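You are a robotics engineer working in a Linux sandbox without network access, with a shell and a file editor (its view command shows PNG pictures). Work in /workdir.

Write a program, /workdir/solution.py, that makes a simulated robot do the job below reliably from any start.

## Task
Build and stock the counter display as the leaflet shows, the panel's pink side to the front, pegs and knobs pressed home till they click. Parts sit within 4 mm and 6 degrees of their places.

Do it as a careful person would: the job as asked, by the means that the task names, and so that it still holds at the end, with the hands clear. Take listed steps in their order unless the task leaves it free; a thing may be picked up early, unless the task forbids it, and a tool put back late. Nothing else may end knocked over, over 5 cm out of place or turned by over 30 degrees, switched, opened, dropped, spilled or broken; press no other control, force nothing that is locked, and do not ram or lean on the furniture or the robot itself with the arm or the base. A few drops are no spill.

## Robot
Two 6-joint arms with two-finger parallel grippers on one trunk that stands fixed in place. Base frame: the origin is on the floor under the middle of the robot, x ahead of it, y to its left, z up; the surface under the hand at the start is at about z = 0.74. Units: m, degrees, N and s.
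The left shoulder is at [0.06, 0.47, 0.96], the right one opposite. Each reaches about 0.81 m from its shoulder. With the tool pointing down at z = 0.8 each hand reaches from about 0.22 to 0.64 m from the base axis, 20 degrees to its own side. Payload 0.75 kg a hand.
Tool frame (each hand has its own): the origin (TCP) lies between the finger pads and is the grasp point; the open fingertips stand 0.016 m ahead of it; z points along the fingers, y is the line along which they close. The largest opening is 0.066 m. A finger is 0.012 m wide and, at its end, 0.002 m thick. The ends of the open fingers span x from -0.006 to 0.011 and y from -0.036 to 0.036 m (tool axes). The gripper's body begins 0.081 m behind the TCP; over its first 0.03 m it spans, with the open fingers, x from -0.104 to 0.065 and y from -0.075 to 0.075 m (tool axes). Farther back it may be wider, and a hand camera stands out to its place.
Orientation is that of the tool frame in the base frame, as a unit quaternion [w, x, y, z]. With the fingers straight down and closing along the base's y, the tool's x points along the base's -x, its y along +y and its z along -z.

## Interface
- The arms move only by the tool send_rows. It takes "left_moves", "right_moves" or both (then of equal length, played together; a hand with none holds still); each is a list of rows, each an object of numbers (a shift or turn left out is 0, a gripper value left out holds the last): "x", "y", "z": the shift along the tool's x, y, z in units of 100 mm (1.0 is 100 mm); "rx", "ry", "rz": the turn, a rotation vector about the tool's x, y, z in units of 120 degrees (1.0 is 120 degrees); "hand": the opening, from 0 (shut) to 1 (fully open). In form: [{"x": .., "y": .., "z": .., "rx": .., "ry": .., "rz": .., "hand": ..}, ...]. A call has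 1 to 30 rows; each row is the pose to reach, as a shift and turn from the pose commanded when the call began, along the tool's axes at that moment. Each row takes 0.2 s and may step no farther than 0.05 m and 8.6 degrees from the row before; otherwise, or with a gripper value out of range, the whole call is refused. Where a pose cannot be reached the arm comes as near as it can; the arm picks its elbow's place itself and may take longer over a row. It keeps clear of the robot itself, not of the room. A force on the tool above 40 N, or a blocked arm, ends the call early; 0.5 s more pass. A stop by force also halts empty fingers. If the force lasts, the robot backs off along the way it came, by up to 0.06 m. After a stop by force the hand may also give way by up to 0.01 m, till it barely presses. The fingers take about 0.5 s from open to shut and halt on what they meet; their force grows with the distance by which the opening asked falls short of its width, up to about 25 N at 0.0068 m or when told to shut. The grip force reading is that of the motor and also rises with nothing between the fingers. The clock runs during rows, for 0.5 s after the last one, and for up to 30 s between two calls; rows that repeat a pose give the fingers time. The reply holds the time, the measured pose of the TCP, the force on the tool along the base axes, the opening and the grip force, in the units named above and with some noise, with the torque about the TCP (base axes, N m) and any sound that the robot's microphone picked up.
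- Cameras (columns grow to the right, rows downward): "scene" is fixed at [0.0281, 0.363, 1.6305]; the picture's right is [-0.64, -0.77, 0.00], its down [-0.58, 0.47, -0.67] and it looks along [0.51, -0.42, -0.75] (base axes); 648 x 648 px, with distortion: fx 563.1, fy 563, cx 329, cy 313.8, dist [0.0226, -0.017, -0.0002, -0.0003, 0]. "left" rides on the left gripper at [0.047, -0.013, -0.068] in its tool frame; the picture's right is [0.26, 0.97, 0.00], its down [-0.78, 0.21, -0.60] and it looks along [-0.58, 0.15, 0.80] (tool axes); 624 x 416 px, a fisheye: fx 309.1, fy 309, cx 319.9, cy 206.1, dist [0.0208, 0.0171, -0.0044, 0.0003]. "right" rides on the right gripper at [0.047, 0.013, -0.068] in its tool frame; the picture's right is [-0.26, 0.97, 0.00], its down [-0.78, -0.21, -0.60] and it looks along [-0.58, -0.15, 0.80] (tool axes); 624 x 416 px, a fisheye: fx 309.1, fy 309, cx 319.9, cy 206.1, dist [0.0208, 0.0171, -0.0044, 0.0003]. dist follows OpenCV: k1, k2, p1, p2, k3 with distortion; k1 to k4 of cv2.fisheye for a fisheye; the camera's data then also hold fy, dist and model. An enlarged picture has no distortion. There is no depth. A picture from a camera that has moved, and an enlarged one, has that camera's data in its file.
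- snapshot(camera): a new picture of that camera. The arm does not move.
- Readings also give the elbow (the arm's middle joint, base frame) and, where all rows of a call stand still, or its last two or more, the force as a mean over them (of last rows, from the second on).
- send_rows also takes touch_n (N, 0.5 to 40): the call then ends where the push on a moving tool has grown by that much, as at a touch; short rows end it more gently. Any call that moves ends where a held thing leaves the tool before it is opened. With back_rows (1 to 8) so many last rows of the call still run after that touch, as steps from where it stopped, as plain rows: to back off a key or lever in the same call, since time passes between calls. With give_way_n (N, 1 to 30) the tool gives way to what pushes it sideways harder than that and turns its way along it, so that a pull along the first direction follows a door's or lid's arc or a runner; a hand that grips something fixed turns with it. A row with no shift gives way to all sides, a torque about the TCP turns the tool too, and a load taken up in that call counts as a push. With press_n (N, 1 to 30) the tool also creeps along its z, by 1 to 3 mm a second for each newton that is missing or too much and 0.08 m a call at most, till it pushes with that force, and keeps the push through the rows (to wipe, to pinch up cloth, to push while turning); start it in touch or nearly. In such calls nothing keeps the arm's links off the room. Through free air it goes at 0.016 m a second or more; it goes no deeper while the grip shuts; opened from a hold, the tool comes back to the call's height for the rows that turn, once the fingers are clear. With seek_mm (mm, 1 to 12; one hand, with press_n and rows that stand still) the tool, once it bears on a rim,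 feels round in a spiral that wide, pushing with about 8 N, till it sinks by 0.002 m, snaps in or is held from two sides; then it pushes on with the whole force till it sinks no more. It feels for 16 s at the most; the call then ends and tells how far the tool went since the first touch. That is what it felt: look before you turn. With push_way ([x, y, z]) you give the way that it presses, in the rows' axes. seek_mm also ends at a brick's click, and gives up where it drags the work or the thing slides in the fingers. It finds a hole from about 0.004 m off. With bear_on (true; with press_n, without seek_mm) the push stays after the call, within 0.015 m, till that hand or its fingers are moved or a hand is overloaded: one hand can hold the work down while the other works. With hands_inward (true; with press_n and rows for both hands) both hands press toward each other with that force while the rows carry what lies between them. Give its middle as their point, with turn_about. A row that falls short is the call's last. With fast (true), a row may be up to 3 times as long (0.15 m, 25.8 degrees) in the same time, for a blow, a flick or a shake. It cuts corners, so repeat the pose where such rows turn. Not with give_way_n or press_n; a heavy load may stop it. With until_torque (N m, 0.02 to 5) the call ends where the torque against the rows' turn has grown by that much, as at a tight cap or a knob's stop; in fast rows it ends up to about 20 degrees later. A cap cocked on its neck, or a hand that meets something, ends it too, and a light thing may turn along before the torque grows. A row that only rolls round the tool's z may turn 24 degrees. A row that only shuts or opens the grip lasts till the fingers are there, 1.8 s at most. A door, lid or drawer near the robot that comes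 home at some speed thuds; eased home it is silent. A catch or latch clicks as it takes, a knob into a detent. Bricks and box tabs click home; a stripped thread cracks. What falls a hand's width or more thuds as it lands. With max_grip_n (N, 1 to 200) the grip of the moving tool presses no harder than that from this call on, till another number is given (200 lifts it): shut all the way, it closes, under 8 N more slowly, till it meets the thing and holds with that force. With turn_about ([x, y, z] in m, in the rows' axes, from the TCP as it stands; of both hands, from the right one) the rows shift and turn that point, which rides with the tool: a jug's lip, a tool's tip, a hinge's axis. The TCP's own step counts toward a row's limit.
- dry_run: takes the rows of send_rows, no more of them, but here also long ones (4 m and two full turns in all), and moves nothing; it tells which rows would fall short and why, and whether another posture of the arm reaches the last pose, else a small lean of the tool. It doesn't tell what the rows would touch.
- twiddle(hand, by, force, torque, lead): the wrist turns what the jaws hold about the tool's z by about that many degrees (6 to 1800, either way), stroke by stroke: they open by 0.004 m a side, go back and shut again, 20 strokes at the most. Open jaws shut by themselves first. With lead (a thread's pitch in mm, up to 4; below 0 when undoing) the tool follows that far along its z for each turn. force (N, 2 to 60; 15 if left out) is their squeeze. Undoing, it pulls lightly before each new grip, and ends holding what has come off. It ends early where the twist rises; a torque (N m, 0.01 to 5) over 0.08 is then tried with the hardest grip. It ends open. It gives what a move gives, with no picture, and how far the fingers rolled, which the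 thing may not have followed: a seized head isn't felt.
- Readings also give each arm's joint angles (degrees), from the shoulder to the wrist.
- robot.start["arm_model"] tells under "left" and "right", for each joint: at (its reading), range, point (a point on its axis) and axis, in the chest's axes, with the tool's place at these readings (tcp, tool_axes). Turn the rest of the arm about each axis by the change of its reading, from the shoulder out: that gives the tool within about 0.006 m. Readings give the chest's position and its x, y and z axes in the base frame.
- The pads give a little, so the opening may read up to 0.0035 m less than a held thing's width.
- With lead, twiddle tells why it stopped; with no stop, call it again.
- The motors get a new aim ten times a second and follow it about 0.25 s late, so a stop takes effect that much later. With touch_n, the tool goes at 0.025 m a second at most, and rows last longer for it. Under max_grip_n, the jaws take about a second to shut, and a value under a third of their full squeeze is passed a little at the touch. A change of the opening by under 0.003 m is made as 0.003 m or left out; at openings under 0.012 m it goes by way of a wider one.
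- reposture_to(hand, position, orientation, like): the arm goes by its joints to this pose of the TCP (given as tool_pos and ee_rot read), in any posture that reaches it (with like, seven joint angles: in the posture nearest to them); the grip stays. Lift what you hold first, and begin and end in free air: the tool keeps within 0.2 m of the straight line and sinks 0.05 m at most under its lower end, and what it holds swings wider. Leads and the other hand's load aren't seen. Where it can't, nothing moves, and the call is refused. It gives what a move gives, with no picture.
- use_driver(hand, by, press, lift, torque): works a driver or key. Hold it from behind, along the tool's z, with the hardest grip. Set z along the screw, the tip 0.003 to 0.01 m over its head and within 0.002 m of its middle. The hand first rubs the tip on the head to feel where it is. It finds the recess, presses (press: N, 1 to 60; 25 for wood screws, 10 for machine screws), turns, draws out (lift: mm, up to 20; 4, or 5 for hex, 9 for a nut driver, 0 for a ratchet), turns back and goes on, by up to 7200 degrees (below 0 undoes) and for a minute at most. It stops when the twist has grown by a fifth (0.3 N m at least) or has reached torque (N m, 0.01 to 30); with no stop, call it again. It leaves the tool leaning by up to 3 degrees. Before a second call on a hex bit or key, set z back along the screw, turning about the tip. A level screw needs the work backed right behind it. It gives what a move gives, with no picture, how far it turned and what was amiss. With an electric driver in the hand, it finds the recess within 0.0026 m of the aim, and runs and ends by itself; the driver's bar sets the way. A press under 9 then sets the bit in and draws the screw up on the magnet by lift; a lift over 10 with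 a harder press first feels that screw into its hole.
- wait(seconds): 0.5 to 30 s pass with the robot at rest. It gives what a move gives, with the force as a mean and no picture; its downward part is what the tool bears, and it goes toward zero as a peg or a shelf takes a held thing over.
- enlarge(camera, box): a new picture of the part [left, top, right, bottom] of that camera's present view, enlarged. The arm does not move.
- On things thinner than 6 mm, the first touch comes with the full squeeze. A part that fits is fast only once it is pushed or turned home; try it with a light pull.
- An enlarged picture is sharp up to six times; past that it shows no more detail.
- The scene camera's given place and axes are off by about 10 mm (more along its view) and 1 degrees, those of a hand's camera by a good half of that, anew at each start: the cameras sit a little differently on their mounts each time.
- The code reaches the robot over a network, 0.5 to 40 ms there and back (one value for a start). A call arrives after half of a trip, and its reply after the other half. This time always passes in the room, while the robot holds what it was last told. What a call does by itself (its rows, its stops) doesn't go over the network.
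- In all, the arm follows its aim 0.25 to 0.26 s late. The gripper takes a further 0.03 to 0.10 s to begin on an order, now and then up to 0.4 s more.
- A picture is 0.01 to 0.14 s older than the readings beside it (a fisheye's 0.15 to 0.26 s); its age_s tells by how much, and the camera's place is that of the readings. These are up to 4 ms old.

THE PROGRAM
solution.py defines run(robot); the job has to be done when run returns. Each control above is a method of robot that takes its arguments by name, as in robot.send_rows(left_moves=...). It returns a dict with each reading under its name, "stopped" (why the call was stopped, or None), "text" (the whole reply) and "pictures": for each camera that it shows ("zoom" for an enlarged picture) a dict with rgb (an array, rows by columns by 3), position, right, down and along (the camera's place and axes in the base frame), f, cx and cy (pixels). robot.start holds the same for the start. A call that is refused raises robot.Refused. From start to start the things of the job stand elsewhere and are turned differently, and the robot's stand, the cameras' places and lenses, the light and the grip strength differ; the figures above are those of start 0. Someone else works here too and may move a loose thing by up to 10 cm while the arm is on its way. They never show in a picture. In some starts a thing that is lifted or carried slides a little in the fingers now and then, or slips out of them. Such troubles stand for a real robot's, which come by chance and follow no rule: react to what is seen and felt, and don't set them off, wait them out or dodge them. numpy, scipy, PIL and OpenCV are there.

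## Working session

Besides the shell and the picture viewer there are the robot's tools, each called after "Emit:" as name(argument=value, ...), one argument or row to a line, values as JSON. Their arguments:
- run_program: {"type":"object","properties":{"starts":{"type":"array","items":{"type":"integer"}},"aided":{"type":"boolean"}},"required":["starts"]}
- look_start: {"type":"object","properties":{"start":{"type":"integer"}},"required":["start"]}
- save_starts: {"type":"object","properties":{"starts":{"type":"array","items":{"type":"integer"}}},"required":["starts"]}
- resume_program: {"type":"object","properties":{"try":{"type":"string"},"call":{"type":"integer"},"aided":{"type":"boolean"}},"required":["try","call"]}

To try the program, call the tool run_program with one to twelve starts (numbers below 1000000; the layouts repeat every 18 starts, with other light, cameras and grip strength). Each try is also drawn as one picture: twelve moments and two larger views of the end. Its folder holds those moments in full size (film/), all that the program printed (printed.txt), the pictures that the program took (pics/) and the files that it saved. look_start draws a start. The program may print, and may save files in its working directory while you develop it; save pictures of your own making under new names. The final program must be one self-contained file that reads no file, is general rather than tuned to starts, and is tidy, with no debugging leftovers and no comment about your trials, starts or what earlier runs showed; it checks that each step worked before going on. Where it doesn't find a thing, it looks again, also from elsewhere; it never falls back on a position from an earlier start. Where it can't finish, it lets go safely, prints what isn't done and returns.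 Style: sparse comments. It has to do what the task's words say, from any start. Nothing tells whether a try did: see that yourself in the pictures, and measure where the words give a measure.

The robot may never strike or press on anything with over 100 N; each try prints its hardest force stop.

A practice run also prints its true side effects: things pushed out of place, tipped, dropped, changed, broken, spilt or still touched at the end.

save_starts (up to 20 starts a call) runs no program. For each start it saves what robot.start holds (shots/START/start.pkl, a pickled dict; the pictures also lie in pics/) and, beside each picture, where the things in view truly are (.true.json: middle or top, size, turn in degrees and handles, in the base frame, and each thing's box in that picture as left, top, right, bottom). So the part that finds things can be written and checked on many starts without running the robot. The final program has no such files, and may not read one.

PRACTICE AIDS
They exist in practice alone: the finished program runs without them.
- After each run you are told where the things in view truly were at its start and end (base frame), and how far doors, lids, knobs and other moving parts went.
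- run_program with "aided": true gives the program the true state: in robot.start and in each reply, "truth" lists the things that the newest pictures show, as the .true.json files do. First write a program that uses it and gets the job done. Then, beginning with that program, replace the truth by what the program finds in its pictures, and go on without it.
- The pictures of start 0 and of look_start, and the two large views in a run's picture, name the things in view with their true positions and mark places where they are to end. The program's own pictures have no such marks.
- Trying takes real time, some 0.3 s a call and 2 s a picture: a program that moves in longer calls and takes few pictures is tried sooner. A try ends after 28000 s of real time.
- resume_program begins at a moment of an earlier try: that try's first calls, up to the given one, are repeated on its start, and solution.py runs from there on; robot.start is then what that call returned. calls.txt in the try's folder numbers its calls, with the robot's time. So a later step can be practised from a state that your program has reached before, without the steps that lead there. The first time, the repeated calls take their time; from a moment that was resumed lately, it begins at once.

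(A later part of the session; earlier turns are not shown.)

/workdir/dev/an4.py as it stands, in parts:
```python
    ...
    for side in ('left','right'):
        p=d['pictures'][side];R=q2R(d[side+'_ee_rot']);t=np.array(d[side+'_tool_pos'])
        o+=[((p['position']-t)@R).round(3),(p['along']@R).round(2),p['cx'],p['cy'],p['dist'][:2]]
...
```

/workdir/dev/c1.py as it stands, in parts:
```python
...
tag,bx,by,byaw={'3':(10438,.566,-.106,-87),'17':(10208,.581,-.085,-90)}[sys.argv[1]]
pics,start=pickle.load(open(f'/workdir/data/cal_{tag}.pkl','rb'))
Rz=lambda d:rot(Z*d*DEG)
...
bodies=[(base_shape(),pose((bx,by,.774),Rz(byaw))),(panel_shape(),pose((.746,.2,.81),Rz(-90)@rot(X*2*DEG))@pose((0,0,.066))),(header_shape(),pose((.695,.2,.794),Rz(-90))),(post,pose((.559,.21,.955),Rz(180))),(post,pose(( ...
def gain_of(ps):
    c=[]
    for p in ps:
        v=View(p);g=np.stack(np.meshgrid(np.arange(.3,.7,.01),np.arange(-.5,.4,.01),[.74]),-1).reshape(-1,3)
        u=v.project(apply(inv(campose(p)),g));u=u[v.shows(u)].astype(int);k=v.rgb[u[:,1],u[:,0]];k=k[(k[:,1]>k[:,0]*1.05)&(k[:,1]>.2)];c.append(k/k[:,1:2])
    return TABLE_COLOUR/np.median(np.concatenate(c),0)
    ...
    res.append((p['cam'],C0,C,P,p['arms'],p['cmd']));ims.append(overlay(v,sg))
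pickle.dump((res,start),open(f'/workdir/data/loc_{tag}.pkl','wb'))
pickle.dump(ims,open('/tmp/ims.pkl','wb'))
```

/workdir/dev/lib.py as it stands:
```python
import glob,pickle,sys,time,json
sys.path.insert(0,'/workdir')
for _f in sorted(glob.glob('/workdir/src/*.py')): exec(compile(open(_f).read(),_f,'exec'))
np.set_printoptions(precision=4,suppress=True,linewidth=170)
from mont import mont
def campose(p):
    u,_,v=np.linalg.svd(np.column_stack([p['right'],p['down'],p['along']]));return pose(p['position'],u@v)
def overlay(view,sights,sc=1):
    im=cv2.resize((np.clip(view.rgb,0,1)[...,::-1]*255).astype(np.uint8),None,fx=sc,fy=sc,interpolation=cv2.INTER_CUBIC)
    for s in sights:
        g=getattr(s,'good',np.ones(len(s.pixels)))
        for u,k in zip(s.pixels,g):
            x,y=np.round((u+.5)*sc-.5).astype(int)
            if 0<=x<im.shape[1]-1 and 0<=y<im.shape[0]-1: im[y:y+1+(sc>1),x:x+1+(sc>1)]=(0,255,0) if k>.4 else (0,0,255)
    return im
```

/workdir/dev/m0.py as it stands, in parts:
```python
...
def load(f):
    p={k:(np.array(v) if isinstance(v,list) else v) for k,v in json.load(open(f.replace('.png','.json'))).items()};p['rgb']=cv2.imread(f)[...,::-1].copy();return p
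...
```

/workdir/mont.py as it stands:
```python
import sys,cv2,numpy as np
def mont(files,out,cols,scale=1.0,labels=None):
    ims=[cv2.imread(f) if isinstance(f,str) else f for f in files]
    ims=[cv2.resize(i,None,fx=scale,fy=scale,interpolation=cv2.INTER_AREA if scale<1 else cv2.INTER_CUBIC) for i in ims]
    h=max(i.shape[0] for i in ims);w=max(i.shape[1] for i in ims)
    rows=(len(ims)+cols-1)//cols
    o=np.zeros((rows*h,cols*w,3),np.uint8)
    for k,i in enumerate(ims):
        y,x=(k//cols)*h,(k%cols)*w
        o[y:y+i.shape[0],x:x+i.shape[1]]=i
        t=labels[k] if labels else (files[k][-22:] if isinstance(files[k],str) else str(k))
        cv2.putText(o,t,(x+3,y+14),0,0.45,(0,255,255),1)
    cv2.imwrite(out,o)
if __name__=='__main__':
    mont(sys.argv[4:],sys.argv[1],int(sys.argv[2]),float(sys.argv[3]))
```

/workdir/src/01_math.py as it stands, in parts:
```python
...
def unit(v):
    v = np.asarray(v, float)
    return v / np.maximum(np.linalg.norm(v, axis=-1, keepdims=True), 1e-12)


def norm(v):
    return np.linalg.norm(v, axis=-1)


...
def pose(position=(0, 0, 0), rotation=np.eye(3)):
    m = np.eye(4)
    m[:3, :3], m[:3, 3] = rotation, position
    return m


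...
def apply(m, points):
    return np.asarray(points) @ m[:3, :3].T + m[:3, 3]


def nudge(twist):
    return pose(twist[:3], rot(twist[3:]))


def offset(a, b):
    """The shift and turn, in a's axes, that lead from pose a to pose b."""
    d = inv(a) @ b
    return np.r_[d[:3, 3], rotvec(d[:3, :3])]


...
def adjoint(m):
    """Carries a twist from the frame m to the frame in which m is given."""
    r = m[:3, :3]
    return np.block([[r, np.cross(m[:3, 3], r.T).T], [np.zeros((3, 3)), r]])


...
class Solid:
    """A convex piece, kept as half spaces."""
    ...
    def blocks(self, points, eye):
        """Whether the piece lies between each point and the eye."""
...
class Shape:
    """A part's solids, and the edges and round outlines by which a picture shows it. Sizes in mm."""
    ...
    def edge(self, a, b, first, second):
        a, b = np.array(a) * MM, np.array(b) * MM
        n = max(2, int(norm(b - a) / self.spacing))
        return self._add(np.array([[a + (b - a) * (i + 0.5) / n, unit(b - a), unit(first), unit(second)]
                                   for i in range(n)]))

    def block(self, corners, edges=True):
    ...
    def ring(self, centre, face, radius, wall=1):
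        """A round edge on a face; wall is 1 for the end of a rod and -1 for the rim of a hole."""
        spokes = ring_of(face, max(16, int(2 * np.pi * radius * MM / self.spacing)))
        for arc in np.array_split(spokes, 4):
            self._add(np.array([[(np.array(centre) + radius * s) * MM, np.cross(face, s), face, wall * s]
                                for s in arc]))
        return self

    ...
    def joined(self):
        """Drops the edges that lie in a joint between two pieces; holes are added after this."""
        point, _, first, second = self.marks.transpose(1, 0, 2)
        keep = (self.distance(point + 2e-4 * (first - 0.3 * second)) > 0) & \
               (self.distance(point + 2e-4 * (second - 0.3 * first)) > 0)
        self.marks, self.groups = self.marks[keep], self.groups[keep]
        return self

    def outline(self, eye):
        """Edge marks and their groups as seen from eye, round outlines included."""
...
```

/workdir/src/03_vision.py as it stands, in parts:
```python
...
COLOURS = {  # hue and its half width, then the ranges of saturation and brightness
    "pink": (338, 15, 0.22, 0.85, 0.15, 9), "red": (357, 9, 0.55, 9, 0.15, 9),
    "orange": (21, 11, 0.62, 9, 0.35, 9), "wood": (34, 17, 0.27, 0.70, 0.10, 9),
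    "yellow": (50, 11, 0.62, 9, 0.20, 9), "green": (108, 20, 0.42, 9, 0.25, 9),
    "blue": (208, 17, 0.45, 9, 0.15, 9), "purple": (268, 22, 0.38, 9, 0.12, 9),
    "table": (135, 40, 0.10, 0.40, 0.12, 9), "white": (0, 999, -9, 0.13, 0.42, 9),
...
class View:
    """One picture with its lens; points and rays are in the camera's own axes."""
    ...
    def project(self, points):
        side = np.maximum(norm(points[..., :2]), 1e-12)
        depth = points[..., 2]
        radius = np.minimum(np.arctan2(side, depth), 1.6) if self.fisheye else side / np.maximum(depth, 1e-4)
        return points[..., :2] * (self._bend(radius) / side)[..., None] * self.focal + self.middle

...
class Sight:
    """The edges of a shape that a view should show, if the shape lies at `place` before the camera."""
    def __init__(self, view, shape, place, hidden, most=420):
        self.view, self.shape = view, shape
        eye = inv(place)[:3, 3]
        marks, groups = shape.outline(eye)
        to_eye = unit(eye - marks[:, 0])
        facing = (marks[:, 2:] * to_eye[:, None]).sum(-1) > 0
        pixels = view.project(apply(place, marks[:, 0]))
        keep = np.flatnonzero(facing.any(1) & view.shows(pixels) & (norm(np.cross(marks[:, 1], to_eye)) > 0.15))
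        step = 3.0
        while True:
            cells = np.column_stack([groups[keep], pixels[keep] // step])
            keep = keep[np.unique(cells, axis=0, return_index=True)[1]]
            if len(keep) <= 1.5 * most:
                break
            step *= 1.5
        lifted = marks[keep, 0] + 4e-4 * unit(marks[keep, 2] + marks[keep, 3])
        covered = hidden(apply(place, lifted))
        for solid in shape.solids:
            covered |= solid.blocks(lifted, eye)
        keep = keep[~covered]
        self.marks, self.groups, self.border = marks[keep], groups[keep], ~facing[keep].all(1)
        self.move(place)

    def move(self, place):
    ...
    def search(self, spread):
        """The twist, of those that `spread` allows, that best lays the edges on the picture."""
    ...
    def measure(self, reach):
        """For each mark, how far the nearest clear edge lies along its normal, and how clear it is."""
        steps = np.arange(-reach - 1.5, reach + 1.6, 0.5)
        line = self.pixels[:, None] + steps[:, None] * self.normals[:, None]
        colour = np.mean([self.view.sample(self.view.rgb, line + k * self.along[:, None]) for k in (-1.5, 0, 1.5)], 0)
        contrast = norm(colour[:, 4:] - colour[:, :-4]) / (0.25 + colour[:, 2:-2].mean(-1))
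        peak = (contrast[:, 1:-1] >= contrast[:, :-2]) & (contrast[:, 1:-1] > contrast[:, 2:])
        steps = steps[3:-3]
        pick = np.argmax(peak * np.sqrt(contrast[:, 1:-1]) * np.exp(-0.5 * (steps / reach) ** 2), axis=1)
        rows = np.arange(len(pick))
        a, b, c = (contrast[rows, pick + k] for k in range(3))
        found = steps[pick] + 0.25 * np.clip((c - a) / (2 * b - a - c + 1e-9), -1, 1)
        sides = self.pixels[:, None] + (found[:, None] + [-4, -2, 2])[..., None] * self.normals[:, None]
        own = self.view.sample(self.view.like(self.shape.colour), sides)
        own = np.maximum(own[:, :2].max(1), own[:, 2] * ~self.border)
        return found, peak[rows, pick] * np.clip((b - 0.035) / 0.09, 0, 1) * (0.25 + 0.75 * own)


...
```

View /workdir/v/a.png

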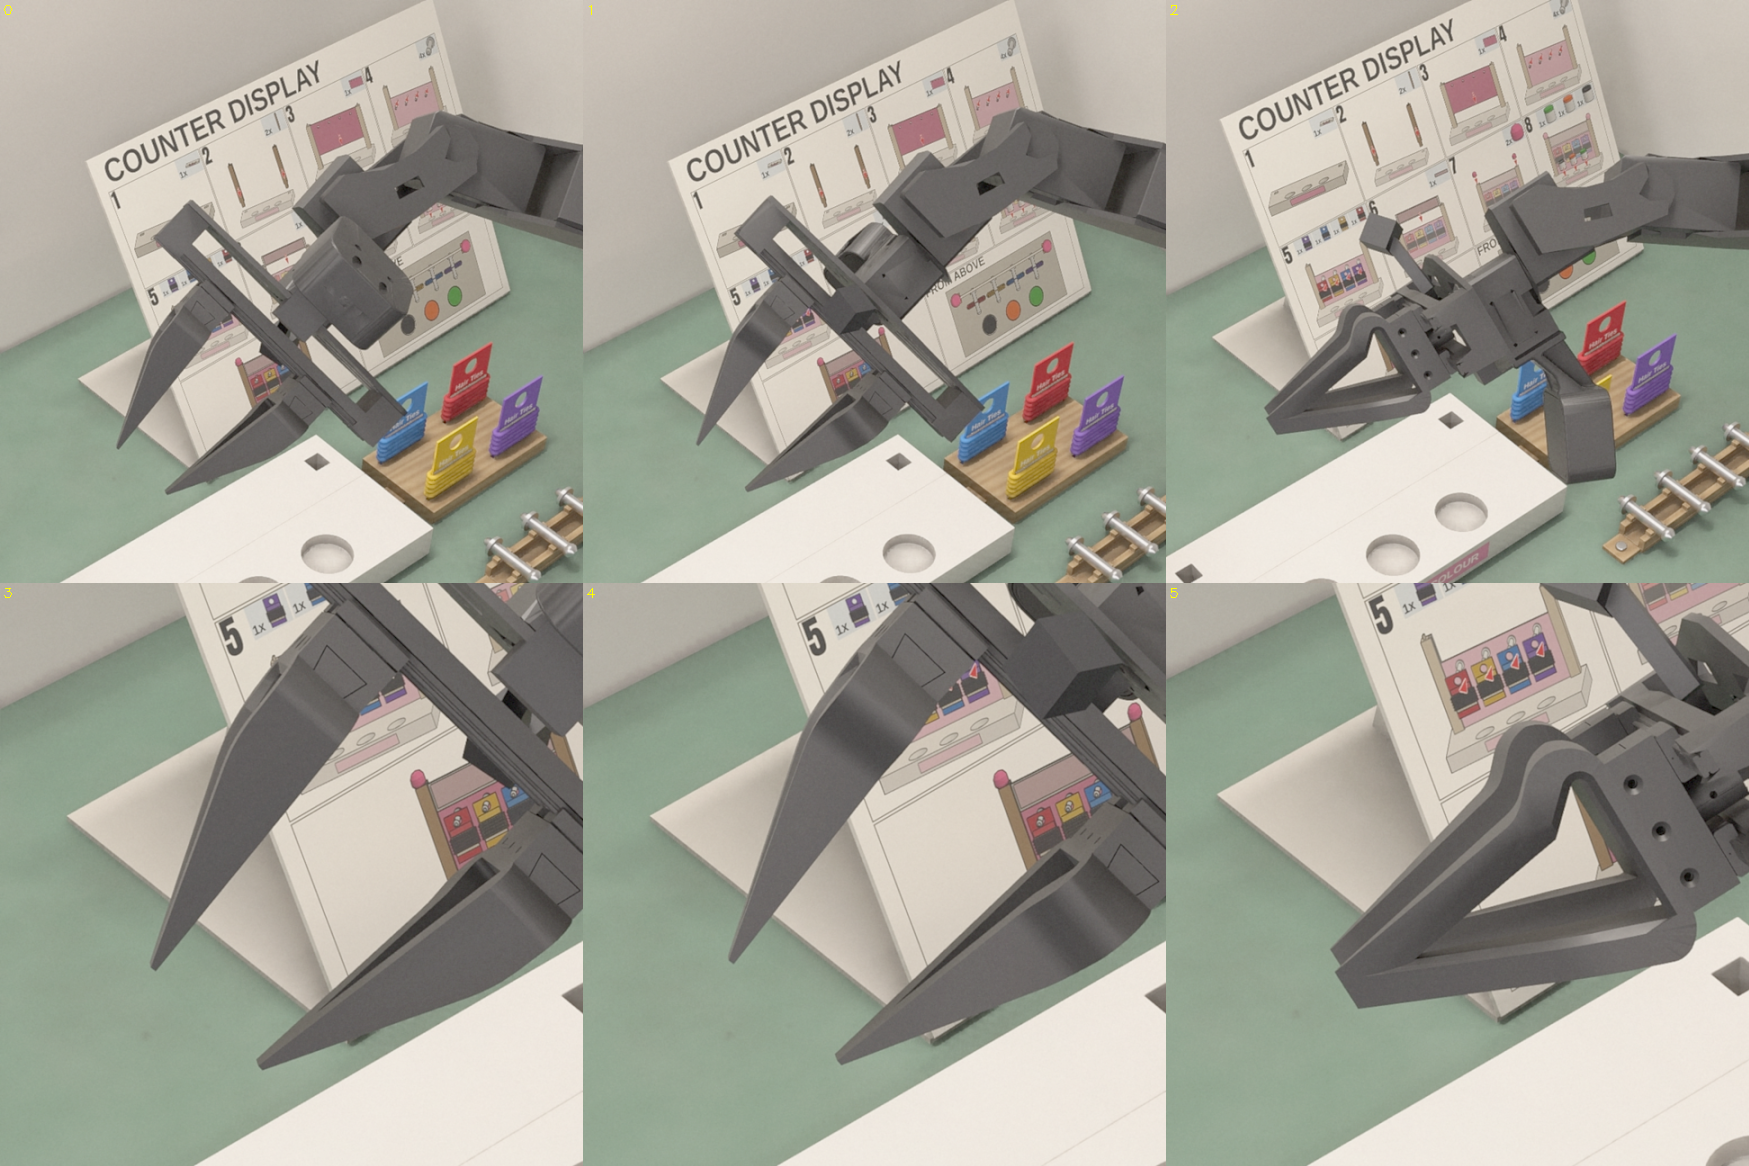

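```bash
cd /workdir/dev; cat > e1.py <<'E'
from lib import *
pics,start=pickle.load(open('/workdir/data/cal_10208.pkl','rb'))
for n,(x0,x1,y) in [(34,(180,215,230)),(34,(85,125,95)),(34,(375,405,50)),(8,(405,440,290)),(15,(195,220,80))]:
    im=pics[n]['rgb'];r=im[y,x0:x1,1].astype(int);print(n,r.tolist())
P=pickle.load(open('/workdir/data/grip0.pkl','rb'))
print([ (p['tag'],p['rgb'].shape,round(p['f'])) for p in P[8:]])
d=[pickle.load(open(f'/workdir/shots/{s}/start.pkl','rb'))['pictures'] for s in range(18)]
print([(round(x['left']['f']),round(x['right']['f'])) for x in d])
mont([x['left']['rgb'][60:300,150:480,::-1] for x in d],'/workdir/v/a.png',6,.8)
E
python3 e1.py
```

```text
34 [56, 58, 58, 58, 58, 59, 58, 57, 58, 59, 60, 60, 59, 59, 59, 60, 60, 61, 64, 83, 117, 146, 161, 164, 165, 164, 164, 162, 162, 162, 160, 161, 163, 164, 164]
34 [156, 156, 154, 153, 153, 154, 155, 155, 153, 151, 150, 150, 148, 144, 140, 138, 145, 179, 225, 255, 255, 255, 255, 255, 254, 255, 255, 255, 254, 254, 255, 254, 254, 253, 255, 255, 254, 253, 254, 255]
34 [255, 255, 255, 255, 255, 254, 254, 254, 255, 254, 255, 255, 254, 255, 243, 209, 177, 163, 163, 163, 162, 163, 165, 163, 161, 163, 164, 164, 165, 165]
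8 [196, 197, 197, 198, 197, 200, 196, 156, 49, 52, 56, 56, 56, 58, 56, 56, 56, 56, 55, 55, 55, 57, 56, 56, 55, 58, 35, 25, 22, 23, 25, 26, 24, 26, 27]
15 [167, 167, 168, 169, 167, 168, 169, 170, 169, 170, 169, 162, 156, 229, 255, 255, 255, 254, 255, 255, 255, 255, 255, 255, 255]
[('right1', (416, 624, 3), 309), ('rightz1', (624, 624, 3), 510), ('right0.75', (416, 624, 3), 309), ('rightz0.75', (624, 624, 3), 510), ('right0.5', (416, 624, 3), 309), ('rightz0.5', (624, 624, 3), 510), ('right0.25', (416, 624, 3), 309), ('rightz0.25', (624, 624, 3), 510), ('right0', (416, 624, 3), 309), ('rightz0', (624, 624, 3), 510), ('left1', (416, 624, 3), 309), ('leftz1', (624, 624, 3), 510), ('left0.75', (416, 624, 3), 309), ('leftz0.75', (624, 624, 3), 510), ('left0.5', (416, 624, 3), 309), ('leftz0.5', (624, 624, 3), 510), ('left0.25', (416, 624, 3), 309), ('leftz0.25', (624, 624, 3), 510), ('left0', (416, 624, 3), 309), ('leftz0', (624, 624, 3), 510)]
[(309, 309), (309, 309), (309, 309), (309, 309), (309, 309), (309, 309), (309, 309), (309, 309), (309, 309), (309, 309), (309, 309), (309, 309), (309, 309), (309, 309), (309, 309), (309, 309), (309, 309), (309, 309)]
```

View /workdir/v/a.png

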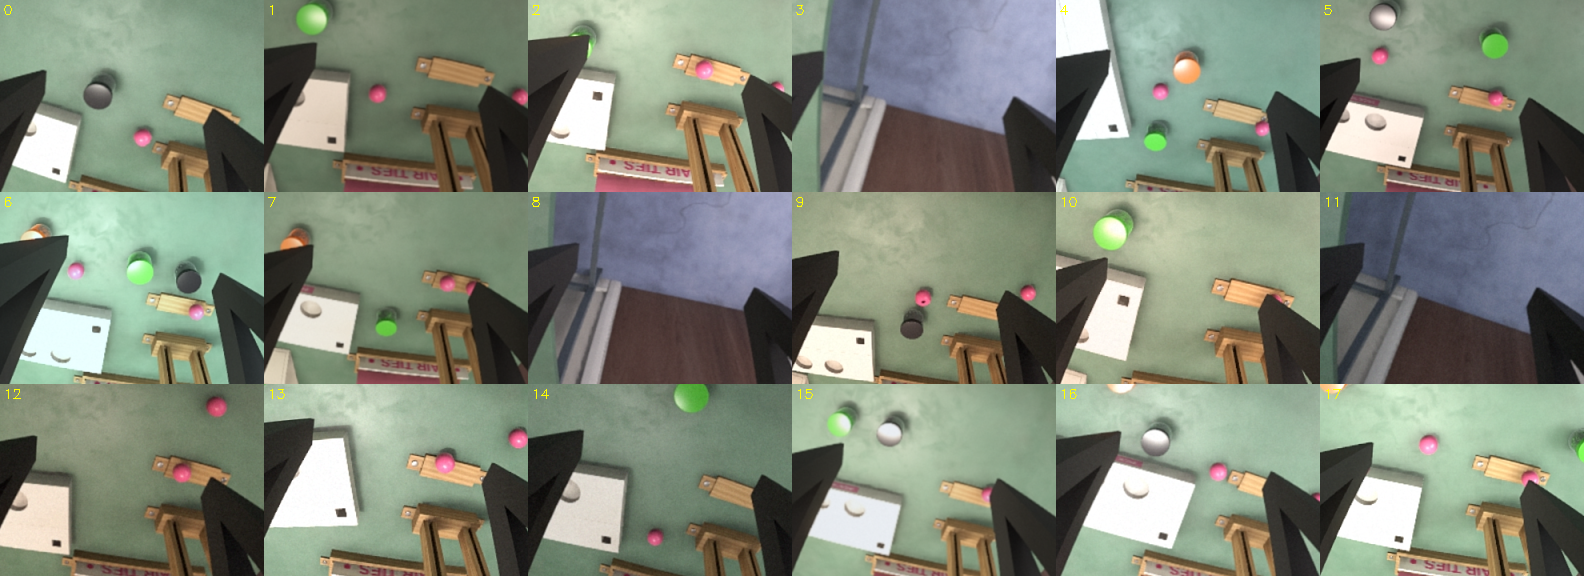

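```bash
cd /workdir; python3 - <<'E'
s=open('src/03_vision.py').read()
s=s.replace("""        contrast = norm(colour[:, 4:] - colour[:, :-4]) / (0.25 + colour[:, 2:-2].mean(-1))
""","""        contrast = norm(colour[:, 4:] - colour[:, :-4]) / (0.25 + colour.mean((1, 2)))[:, None]
""")
s=s.replace("""        self.marks, self.groups, self.border = marks[keep], groups[keep], ~facing[keep].all(1)
""","""        self.marks, self.groups, self.border = marks[keep], groups[keep], ~facing[keep].all(1)
        self.index = keep
""")
open('src/03_vision.py','w').write(s)
E
cd dev; cat >> lib.py <<'E'
def refine(builder,p0,sd,groups,iters=8,reach=(6,4,3,3,2,2,2,2),verbose=True):
    """groups: dict(place,spread,shots=[(view,pre,arg,hidden)]); builder(p,arg)->list of (shape,local pose)"""
    names=list(p0);p=np.array([p0[k] for k in names],float);pi=p.copy();n=len(p);sd=np.array([sd.get(k,sd['*']) for k in names])
    for g in groups: g.setdefault('tw',np.zeros(6))
    for it in range(iters):
        rc=reach[min(it,len(reach)-1)];cache={}
        def built(arg):
            if arg not in cache: cache[arg]=[builder(dict(zip(names,p+(1e-3*np.eye(n)[k] if k>=0 else 0))),arg) for k in range(-1,n)]
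            return cache[arg]
        N=n+6*len(groups);H=np.zeros((N,N));b=np.zeros(N);H[:n,:n]=np.diag(1/sd**2);b[:n]=(pi-p)/sd**2;rs=[]
        for gi,g in enumerate(groups):
            sl=np.r_[np.arange(n),n+6*gi+np.arange(6)];Pi=np.linalg.inv(g['spread']);H[np.ix_(sl[n:],sl[n:])]+=Pi;b[sl[n:]]-=Pi@g['tw'];g['sights']=[];g['res']=[]
            for view,pre,arg,hidden in g['shots']:
                B=built(arg);ss=[]
                for j,(sh,loc) in enumerate(B[0]):
                    place=pre@g['place']@nudge(g['tw'])@loc
                    def hid(pts):
                        h=hidden(pts)
                        for k,(s2,l2) in enumerate(B[0]):
                            if k!=j:
                                I=inv(pre@g['place']@nudge(g['tw'])@l2)
                                for so in s2.solids: h|=so.blocks(apply(I,pts),I[:3,3])
                        return h
                    s=Sight(view,sh,place,hid)
                    if len(s.pixels)<8: continue
                    f,c=s.measure(rc);eye=inv(place)[:3,3];base=s.marks[:,0];Jp=np.zeros((len(f),n))
                    for k in range(n):
                        s2,l2=B[k+1][j];m=s2.outline(eye)[0]
                        if len(m)!=len(sh.outline(eye)[0]): continue
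                        d=(apply(inv(loc)@l2,m[s.index,0])-base)/1e-3
                        if abs(d).max()>.02: continue
                        Jp[:,k]=(s.across[:,:3]*d).sum(1)
                    A=np.column_stack([Jp,s.across@adjoint(inv(loc))])
                    _,gr,cn=np.unique(s.groups,return_inverse=True,return_counts=True)
                    w=c/(1+(f/(rc*.4))**2)**1.5/(.35**2*(1+cn[gr]/4))
                    H[np.ix_(sl,sl)]+=A.T@(A*w[:,None]);b[sl]+=A.T@(w*f);s.good=np.minimum(2*c,1)*(abs(f)<1);ss.append(s);rs.append(f[c>.4]);g['res'].append(f[c>.4])
                g['sights'].append(ss)
        d=np.linalg.solve(H,b);p+=d[:n]
        for gi,g in enumerate(groups): g['tw']=g['tw']+d[n+6*gi:n+6*gi+6];g['H']=H[n+6*gi:n+6*gi+6,n+6*gi:n+6*gi+6]
        r=np.concatenate(rs)
        if verbose: print(it,'med|r| %.3f in1 %.2f'%(np.median(abs(r)),(abs(r)<1).mean()),len(r))
    C=np.linalg.inv(H)
    print(' '.join('%s=%.2f(%.2f)'%(k,v,np.sqrt(C[i,i])) for i,(k,v) in enumerate(zip(names,p))))
    return dict(zip(names,p))
nothing=lambda pts:np.zeros(len(pts),bool)
def qpose(r,side): q=r[side+'_ee_rot'];return pose(r[side+'_tool_pos'],Rotation.from_quat([q[1],q[2],q[3],q[0]]).as_matrix())
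E
cat > f1.py <<'E'
from lib import *
COLOURS['finger']=(0,999,-9,9,-9,.26)
def finger(p,side):
    sh=Shape('finger',.8)
    tip=[(x,side*y,16) for x in(p['x0'],p['x1']) for y in(p['d'],p['d']+p['t'])]
    rear=[(x,side*y,-14) for x in(p['X0'],p['X1']) for y in(p['a'],p['b'])]
    sh.solids.append(Solid(np.array(tip+rear)*MM));c=np.mean(tip+rear,0);V=np.array(tip+rear,float)
    def nrm(i,j,k):
        n=unit(np.cross(V[j]-V[i],V[k]-V[i]));return n*np.sign(n@(V[i]-c))
    xm,xp,inn,out=nrm(0,1,4),nrm(2,3,6),nrm(0,2,4),nrm(1,3,5)
    for (i,j,a,b,n) in[(0,4,xm,inn,30),(1,5,xm,out,30),(2,6,xp,inn,30),(3,7,xp,out,30),(0,2,Z,inn,12),(1,3,Z,out,12),(2,3,Z,xp,3)]:
        sh.spacing=norm(V[i]-V[j])*MM/(n+.5);sh.edge(V[i],V[j],a,b)
    return sh
def builder(p,w): return [(finger(p,s),pose((0,s*w/2,0))) for s in(-1,1)]
p0=dict(x0=-3.5,x1=8.5,d=0,t=2,X0=-14,X1=20,a=2.5,b=13)
groups=[]
def grp(pics):
    p,T,w=pics[0];return dict(place=inv(campose(p))@T,spread=None,shots=[(View(p),np.eye(4),round(w,4),nothing) for p,T,w in pics])
for s in range(1,18):
    d=pickle.load(open(f'/workdir/shots/{s}/start.pkl','rb'))
    for c in('left','right'):
        if d[c+'_tool_pos'][1]<.5: groups.append(grp([(d['pictures'][c],qpose(d,c),.066)]));groups[-1]['n']=(s,c)
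for f in('grip0','grip'):
  P=pickle.load(open(f'/workdir/data/{f}.pkl','rb'))
  for c in('left','right'):
    if f=='grip' and c=='left': continue
    groups.append(grp([(p,p[c]['pose'],p[c]['w']) for p in P if p['tag'].startswith(c) and p[c]['w']>.01]));groups[-1]['n']=(f,c)
nom={c:np.mean([g['place'] for g in groups if g['n'][1]==c],0) for c in('left','right')}
for c in nom:
    u,_,v=np.linalg.svd(nom[c][:3,:3]);nom[c][:3,:3]=u@v;print(c,inv(nom[c])[:3].round(4).tolist())
Q=np.diag(np.r_[.0035,.0035,.005,[.008]*3]**2)
for g in groups:
    g['place']=nom[g['n'][1]];A=adjoint(inv(g['place']));g['spread']=A@Q@A.T
    v,_,w,_=g['shots'][0];both=Shape('finger')
    for sh,loc in builder(p0,w):
        m=sh.marks.copy();m[:,0]=apply(loc,m[:,0]);both.groups=np.r_[both.groups,sh.groups+len(both.marks)];both.marks=np.concatenate([both.marks,m]);both.solids.append(Solid(apply(loc,sh.solids[0].corners)))
    g['tw']=Sight(v,both,g['place'],nothing).search(g['spread'])
p=refine(builder,p0,{'*':3},groups,12,(10,8,6,6,4,4,3,2))
tw=np.array([offset(inv(g['place']),inv(g['place']@nudge(g['tw']))) for g in groups])*np.r_[[1e3]*3,[1/DEG]*3]
print(tw.mean(0),tw.std(0));print(tw[-3:].round(2));print([round(float(np.mean(np.concatenate([s.good for s in g['sights'][0]]))),2) for g in groups])
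ims=[overlay(g['shots'][k][0],g['sights'][k],2)[100:620,260:1000] for g,k in[(groups[0],0),(groups[1],0),(groups[7],0),(groups[-2],4)]]
mont(ims,'/workdir/v/a.png',2,1)
E
python3 f1.py
```

```text
Traceback (most recent call last):
  File "/workdir/dev/f1.py", line 27, in <module>
    groups.append(grp([(p,p[c]['pose'],p[c]['w']) for p in P if p['tag'].startswith(c) and p[c]['w']>.01]));groups[-1]['n']=(f,c)
                  ~~~^^^^^^^^^^^^^^^^^^^^^^^^^^^^^^^^^^^^^^^^^^^^^^^^^^^^^^^^^^^^^^^^^^^^^^^^^^^^^^^^^^^^^
  File "/workdir/dev/f1.py", line 18, in grp
    p,T,w=pics[0];return dict(place=inv(campose(p))@T,spread=None,shots=[(View(p),np.eye(4),round(w,4),nothing) for p,T,w in pics])
                                        ~~~~~~~^^^
  File "/workdir/dev/lib.py", line 7, in campose
    u,_,v=np.linalg.svd(np.column_stack([p['right'],p['down'],p['along']]));return pose(p['position'],u@v)
                        ~~~~~~~~~~~~~~~^^^^^^^^^^^^^^^^^^^^^^^^^^^^^^^^^^^
ValueError: all the input array dimensions except for the concatenation axis must match exactly, but along dimension 0, the array at index 0 has size 1 and the array at index 1 has size 3
```

```bash
cd /workdir/dev; sed -i "s/return dict(place=inv(campose(p))@T,/return dict(place=None if isinstance(p['right'],dict) else inv(campose(p))@T,/; s/if g\['n'\]\[1\]==c\],0)/if g['n'][1]==c and g['place'] is not None],0)/" f1.py; time python3 f1.py
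```

```text
left [[0.2555, -0.7758, -0.5769, 0.0475], [0.9668, 0.2047, 0.1529, -0.0127], [-0.0005, -0.5968, 0.8024, -0.0686]]
right [[-0.2562, -0.7759, -0.5765, 0.0476], [0.9666, -0.2058, -0.1525, 0.0126], [-0.0003, -0.5964, 0.8027, -0.0683]]
0 med|r| 2.694 in1 0.19 7868
1 med|r| 1.837 in1 0.31 5635
2 med|r| 0.473 in1 0.74 6247
3 med|r| 0.417 in1 0.78 7297
4 med|r| 0.414 in1 0.81 7510
5 med|r| 0.402 in1 0.83 7492
6 med|r| 0.389 in1 0.85 7258
7 med|r| 0.359 in1 0.88 7051
8 med|r| 0.346 in1 0.88 7073
9 med|r| 0.330 in1 0.88 7063
10 med|r| 0.327 in1 0.88 7027
11 med|r| 0.315 in1 0.88 7058
x0=-3.21(0.62) x1=9.33(0.61) d=0.49(0.03) t=-0.27(0.05) X0=-12.81(0.61) X1=18.61(0.61) a=2.94(0.04) b=3.21(0.06)
[ 0.6406 -0.5838  2.2411  0.1731  0.1315  0.0539] [2.3209 2.1017 5.8355 0.7084 0.3471 1.0021]
[[ 1.03 -4.63  1.57  1.93  1.12 -0.99]
 [ 1.03  2.1  -9.7   1.18  0.25  0.81]
 [-0.32  4.13 10.46  0.72  1.02  0.36]]
[0.79, 0.84, 0.81, 0.88, 0.84, 0.83, 0.83, 0.86, 0.87, 0.79, 0.87, 0.82, 0.81, 0.84, 0.85, 0.8, 0.82, 0.87, 0.84, 0.91, 0.79, 0.84, 0.81, 0.72, 0.86, 0.86, 0.68, 0.86, 0.85, 0.87, 0.85, 0.83, 0.84, 0.3]
real	0m9.469s
user	0m12.677s
sys	0m0.602s
```

View /workdir/v/a.png

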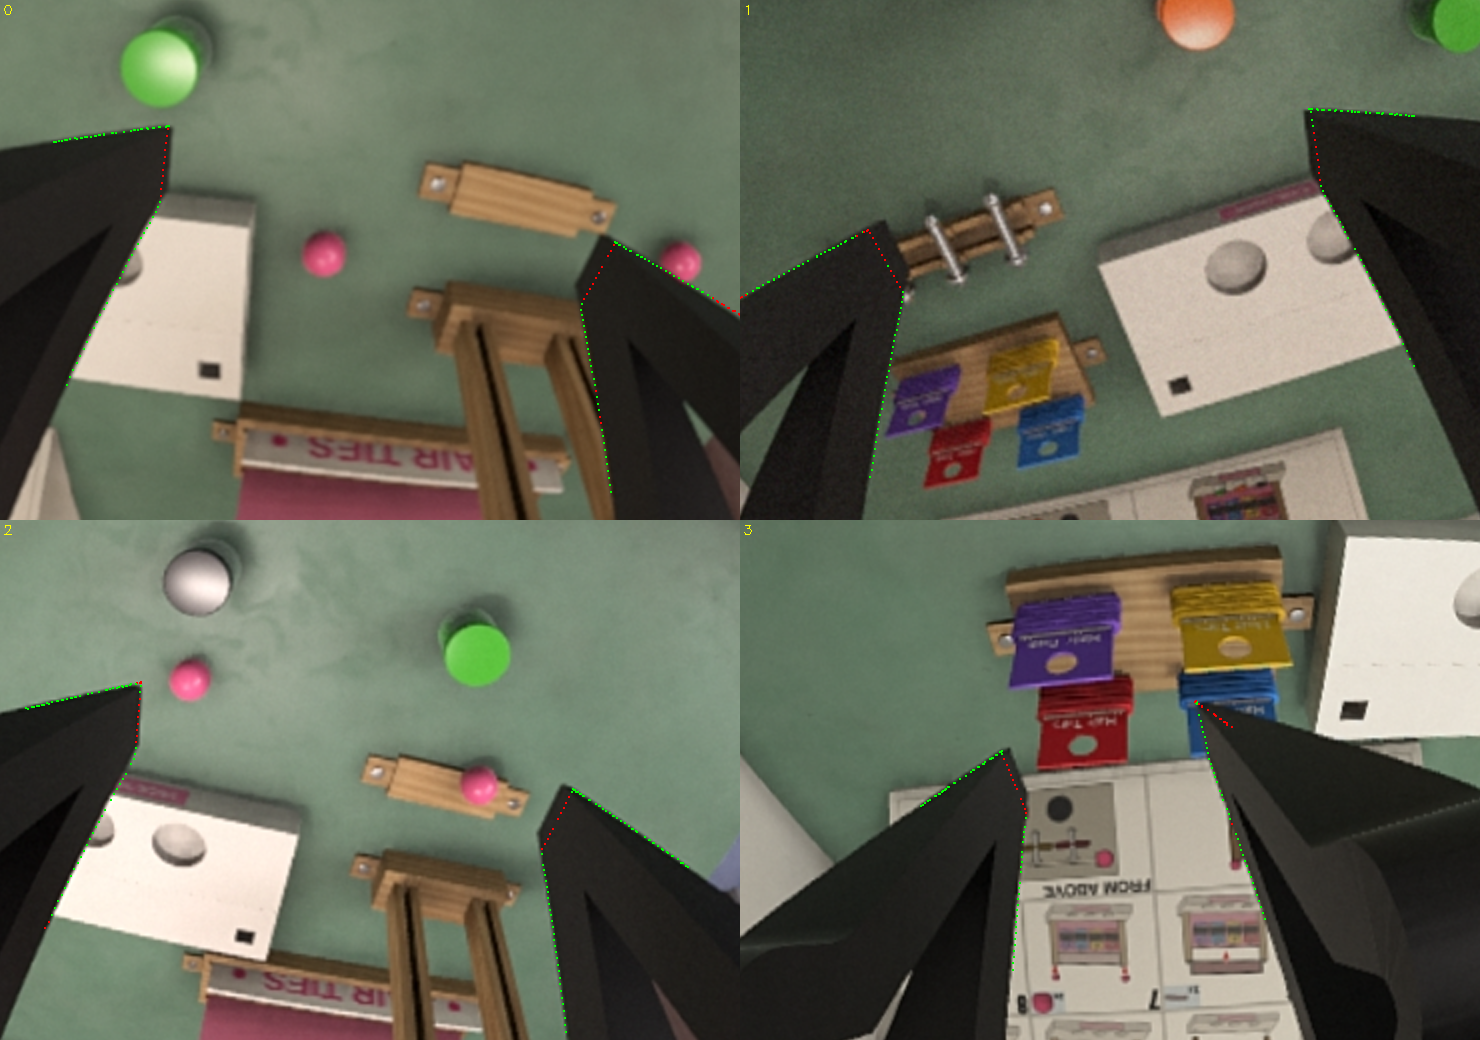

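```bash
cd /workdir/dev; python3 - <<'E'
s=open('f1.py').read()
a=s.index('def finger');b=s.index('def builder')
s=s[:a]+'''def finger(p,side):
    sh=Shape('finger',.8);f=np.array([1,side,1])
    V=np.array([(p['X1'],p['b'],-8),(p['x1'],p['d']+p['t'],16),(p['x1'],p['d'],16),(p['x0'],p['d0'],p['z0']),(p['X0'],p['a'],-14)])*f
    xp,xm,inn,out=(1,0,.35),(-1,0,.33),(0,-1,-.08),(0,1,.3)
    for i,a,b,n in[(0,xp,out,24),(1,xp,Z,3),(2,inn,Z,14),(3,inn,xm,30)]:
        sh.spacing=norm(V[i]-V[i+1])*MM/(n+.5);sh.edge(V[i],V[i+1],f*a,f*b)
    return sh
'''+s[b:]
s=s.replace("p0=dict(x0=-3.5,x1=8.5,d=0,t=2,X0=-14,X1=20,a=2.5,b=13)","p0=dict(x0=-3.2,x1=9.3,d=-.7,d0=-.7,z0=16,t=1.7,X0=-12.8,X1=16,a=2.9,b=7)")
s=s.replace(";both.solids.append(Solid(apply(loc,sh.solids[0].corners)))","")
open('f1.py','w').write(s)
E
python3 f1.py | tail -9
```

```text
9 med|r| 0.116 in1 0.99 6205
10 med|r| 0.115 in1 0.99 6200
11 med|r| 0.115 in1 0.99 6204
x0=-1.10(0.62) x1=8.69(0.61) d=0.01(0.02) d0=-0.16(0.02) z0=15.63(0.10) t=1.50(0.04) X0=-11.78(0.61) X1=13.49(0.61) a=2.83(0.04) b=12.04(0.13)
[ 0.7752  0.11    0.2193 -0.0224  0.0459 -0.0352] [2.4981 3.0878 5.5953 0.2755 0.2442 0.3306]
[[  3.13  -7.16   0.61   0.19   0.17  -0.03]
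 [  0.26   1.08 -11.27   0.23   0.44  -0.15]
 [  1.75   3.61  11.63   0.34   0.14  -0.43]]
[0.98, 1.0, 0.97, 1.0, 0.99, 1.0, 0.97, 1.0, 1.0, 0.99, 1.0, 0.97, 1.0, 0.97, 1.0, 1.0, 0.97, 1.0, 1.0, 1.0, 0.98, 1.0, 0.98, 1.0, 1.0, 1.0, 1.0, 0.89, 1.0, 0.99, 1.0, 0.98, 1.0, 0.73]
```

```bash
cd /workdir/dev; python3 c1.py 17 >/dev/null & python3 c1.py 3 > /dev/null; wait; cat > f2.py <<'E'
from lib import *
Rz=lambda d:rot(Z*d*DEG)
def base(p):
    shape = Shape("white", 2.03).box((-165, 165), (-75, 75), (-34, 0))
    for u in (-p['su'], p['su']):
        for a, b in ((X, Y), (Y, -X), (-X, -Y), (-Y, X)):
            m = np.array([u, p['sv'], 0]) + p['sh'] * a;shape.spacing=2*p['sh']*MM/8.5
            shape.edge(m - p['sh'] * b, m + p['sh'] * b, Z, -a)
    shape.spacing=2*np.pi*p['wr']*MM/72.5
    for u in (-p['wu'], 0, p['wu']): shape.ring((u, p['wv'], 0), Z, p['wr'], -1)
    return shape
def post(p):
    shape = Shape("wood", 1.53).box((-p['cx'], p['cx']), (-p['hw'], p['hw']), (-180, 0))
    for s in (-1, 1):
        shape.block([(x, s * y, z) for x in (p['cx'], p['lx']) for y, z in ((p['hw'], 0), (p['gm'], 0), (p['g'], -p['gd']), (p['g'], -180), (p['hw'], -180))])
    return shape.joined().rod((0, 0, 0), (0, 0, 8), p['dr'], (False, False)).ring((0, 0, p['dh']), Z, 2.3)
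def panel(p):
    s=Shape("pink", 2.03).box((-136.5, 136.5), (-2.5, 2.5), (-132, 0));s.spacing=2*np.pi*p['hr']*MM/16.5
    for u in(-1.5,-.5,.5,1.5): s.ring((u*p['hu'],-2.5,-p['hz']),-Y,p['hr'],-1)
    return s
def builder(p,t):
    ps=post(p);q=lambda k:p[k+t]
    return [(base(p),pose((q('bx')*MM,q('by')*MM,.774),Rz(q('ba')))),(panel(p),pose((p['px']*MM,p['py']*MM,p['pz']*MM),Rz(-90)@rot(X*p['pt']*DEG))@pose((0,0,.066))),
      (Shape("white", 2.03).box((-136.5, 136.5), (-2.5, 2.5), (-50, 0)),pose((p['hx']*MM,.2,p['hz2']*MM),Rz(-90))),(ps,pose((p['ox']*MM,p['oy']*MM,p['oz']*MM),Rz(180))),(ps,pose((p['ox']*MM,p['oy']*MM+.07,p['oz']*MM),Rz(180)))]
p0=dict(su=143,sv=52,sh=8,wr=23,wu=74,wv=-39,cx=8,hw=11,lx=16,gm=4.5,g=3,gd=6.3,dr=3.5,dh=10,hr=3.5,hu=66,hz=15,px=746,py=200,pz=810,pt=2,hx=695,hz2=794,ox=559,oy=210,oz=955,
  bxa=566,bya=-106,baa=-87,bxb=581,byb=-85,bab=-90)
sd={'*':2,'px':.3,'py':.2,'pz':.3,'hx':.3,'hz2':.3,'oy':.2,'bxa':.3,'bya':.3,'bxb':.3,'byb':.3,'baa':.4,'bab':.4}
groups=[];meta=[]
for t,tag,gains in(('a',10438,None),('b',10208,None)):
    pics,start=pickle.load(open(f'/workdir/data/cal_{tag}.pkl','rb'));res,_=pickle.load(open(f'/workdir/data/loc_{tag}.pkl','rb'))
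    gs={c:gain_of([p for p in pics if p['cam']==c][:3]) for c in('scene','left','right')}
    for p,r in zip(pics,res):
        if np.sqrt(np.diag(r[3])[:3].max())>.0079: continue
        v=View(p,gs[p['cam']]);v.cache={};C=r[2]
        dark=cv2.morphologyEx(cv2.dilate((cv2.blur(v.hsv[...,2],(5,5))<.24).astype(np.uint8),np.ones((5,5))),cv2.MORPH_OPEN,np.ones((19,19)))
        def hid(pts,v=v,dark=dark,C=C):
            u=np.clip(v.project(pts),0,[v.width-1,v.height-1]).astype(int);w=apply(C,pts);return (dark[u[:,1],u[:,0]]>0)|((w[:,1]>.05)&(w[:,2]<.768)&((w[:,0]>.685)|(w[:,1]>.18)))
        A=adjoint(C);shot=(v,np.eye(4),t,hid)
        if p['cam']=='scene' and groups and meta[-1][:2]==(t,'scene'): groups[-1]['shots'].append(shot);continue
        groups.append(dict(place=inv(C),spread=A@np.diag(np.r_[[.01]*3,[.03]*3]**2)@A.T,shots=[shot]));meta.append((t,p['cam'],r))
p=refine(builder,p0,sd,groups,7,(5,4,3,3,2,2,2))
out=[(m[0],m[1],m[2][1],inv(g['place']@nudge(g['tw'])),adjoint(inv(g['place']@nudge(g['tw']))).T@g['H']@adjoint(inv(g['place']@nudge(g['tw']))),m[2][4],m[2][5],np.mean(abs(np.concatenate(g['res']))<.7) if g['res'] else 0) for m,g in zip(meta,groups)]
print([round(float(o[-1]),2) for o in out])
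pickle.dump(out,open('/workdir/data/loc2.pkl','wb'))
pickle.dump([overlay(s[0],ss) for g in groups for s,ss in zip(g['shots'],g['sights'])],open('/tmp/ims.pkl','wb'))
E
python3 - <<'E'
s=open('c1.py').read();a=s.index('def gain_of');b=s.index('gains={')
open('lib.py','a').write(s[a:b])
E
time python3 f2.py
```

```text
0 med|r| 0.932 in1 0.53 73358
1 med|r| 0.431 in1 0.75 74607
2 med|r| 0.356 in1 0.82 74673
3 med|r| 0.330 in1 0.84 75010
4 med|r| 0.316 in1 0.87 74156
5 med|r| 0.302 in1 0.87 74253
6 med|r| 0.295 in1 0.87 74325
su=141.69(0.03) sv=47.67(0.03) sh=7.88(0.02) wr=21.81(0.01) wu=74.87(0.02) wv=-40.10(0.02) cx=7.96(0.02) hw=10.91(0.02) lx=15.60(0.02) gm=4.55(0.03) g=2.92(0.02) gd=3.70(0.05) dr=2.95(0.03) dh=9.20(0.04) hr=2.40(0.03) hu=63.42(0.04) hz=16.23(0.05) px=746.05(0.16) py=200.19(0.04) pz=808.45(0.06) pt=1.87(0.05) hx=694.49(0.15) hz2=794.46(0.06) ox=558.49(0.16) oy=210.03(0.05) oz=954.19(0.05) bxa=566.23(0.16) bya=-105.37(0.05) baa=-86.80(0.01) bxb=580.87(0.16) byb=-84.41(0.06) bab=-90.53(0.02)
[0.84, 0.8, 0.8, 0.67, 0.74, 0.91, 0.97, 0.73, 0.71, 0.79, 0.81, 0.84, 0.74, 0.87, 0.66, 0.78, 0.7, 1.0, 0.87, 0.73, 0.89, 0.81, 0.91, 0.68, 0.6, 0.89, 0.81, 0.97, 0.91, 0.76, 0.83, 0.96, 0.82, 0.84, 0.7, 0.96, 0.86, 0.81, 0.7, 0.82, 0.73, 0.92, 0.85, 0.85, 0.8, 0.83, 0.82, 0.81, 0.86, 0.75, 0.86, 0.86, 0.78, 0.79, 0.86, 0.83, 0.89, 0.8, 0.83, 0.85, 0.8, 0.8, 0.84, 0.81, 0.9, 0.87, 0.85, 0.75, 0.82, 0.68, 0.75, 0.71, 0.72, 0.62, 0.77, 0.54, 0.71, 0.8, 0.56, 0.75, 0.7, 0.66, 0.56, 0.82, 0.51, 0.8, 0.79, 0.81, 0.65]
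real	0m49.120s
user	0m48.627s
sys	0m0.832s
```

```bash
cd /workdir/dev; python3 -c "
from lib import *
ims=pickle.load(open('/tmp/ims.pkl','rb'))
print(len(ims))
mont([ims[i] for i in (1,2,3)]+[ims[i] for i in (12,17,33)],'/workdir/v/a.png',3,1)"
```

```text
100
```

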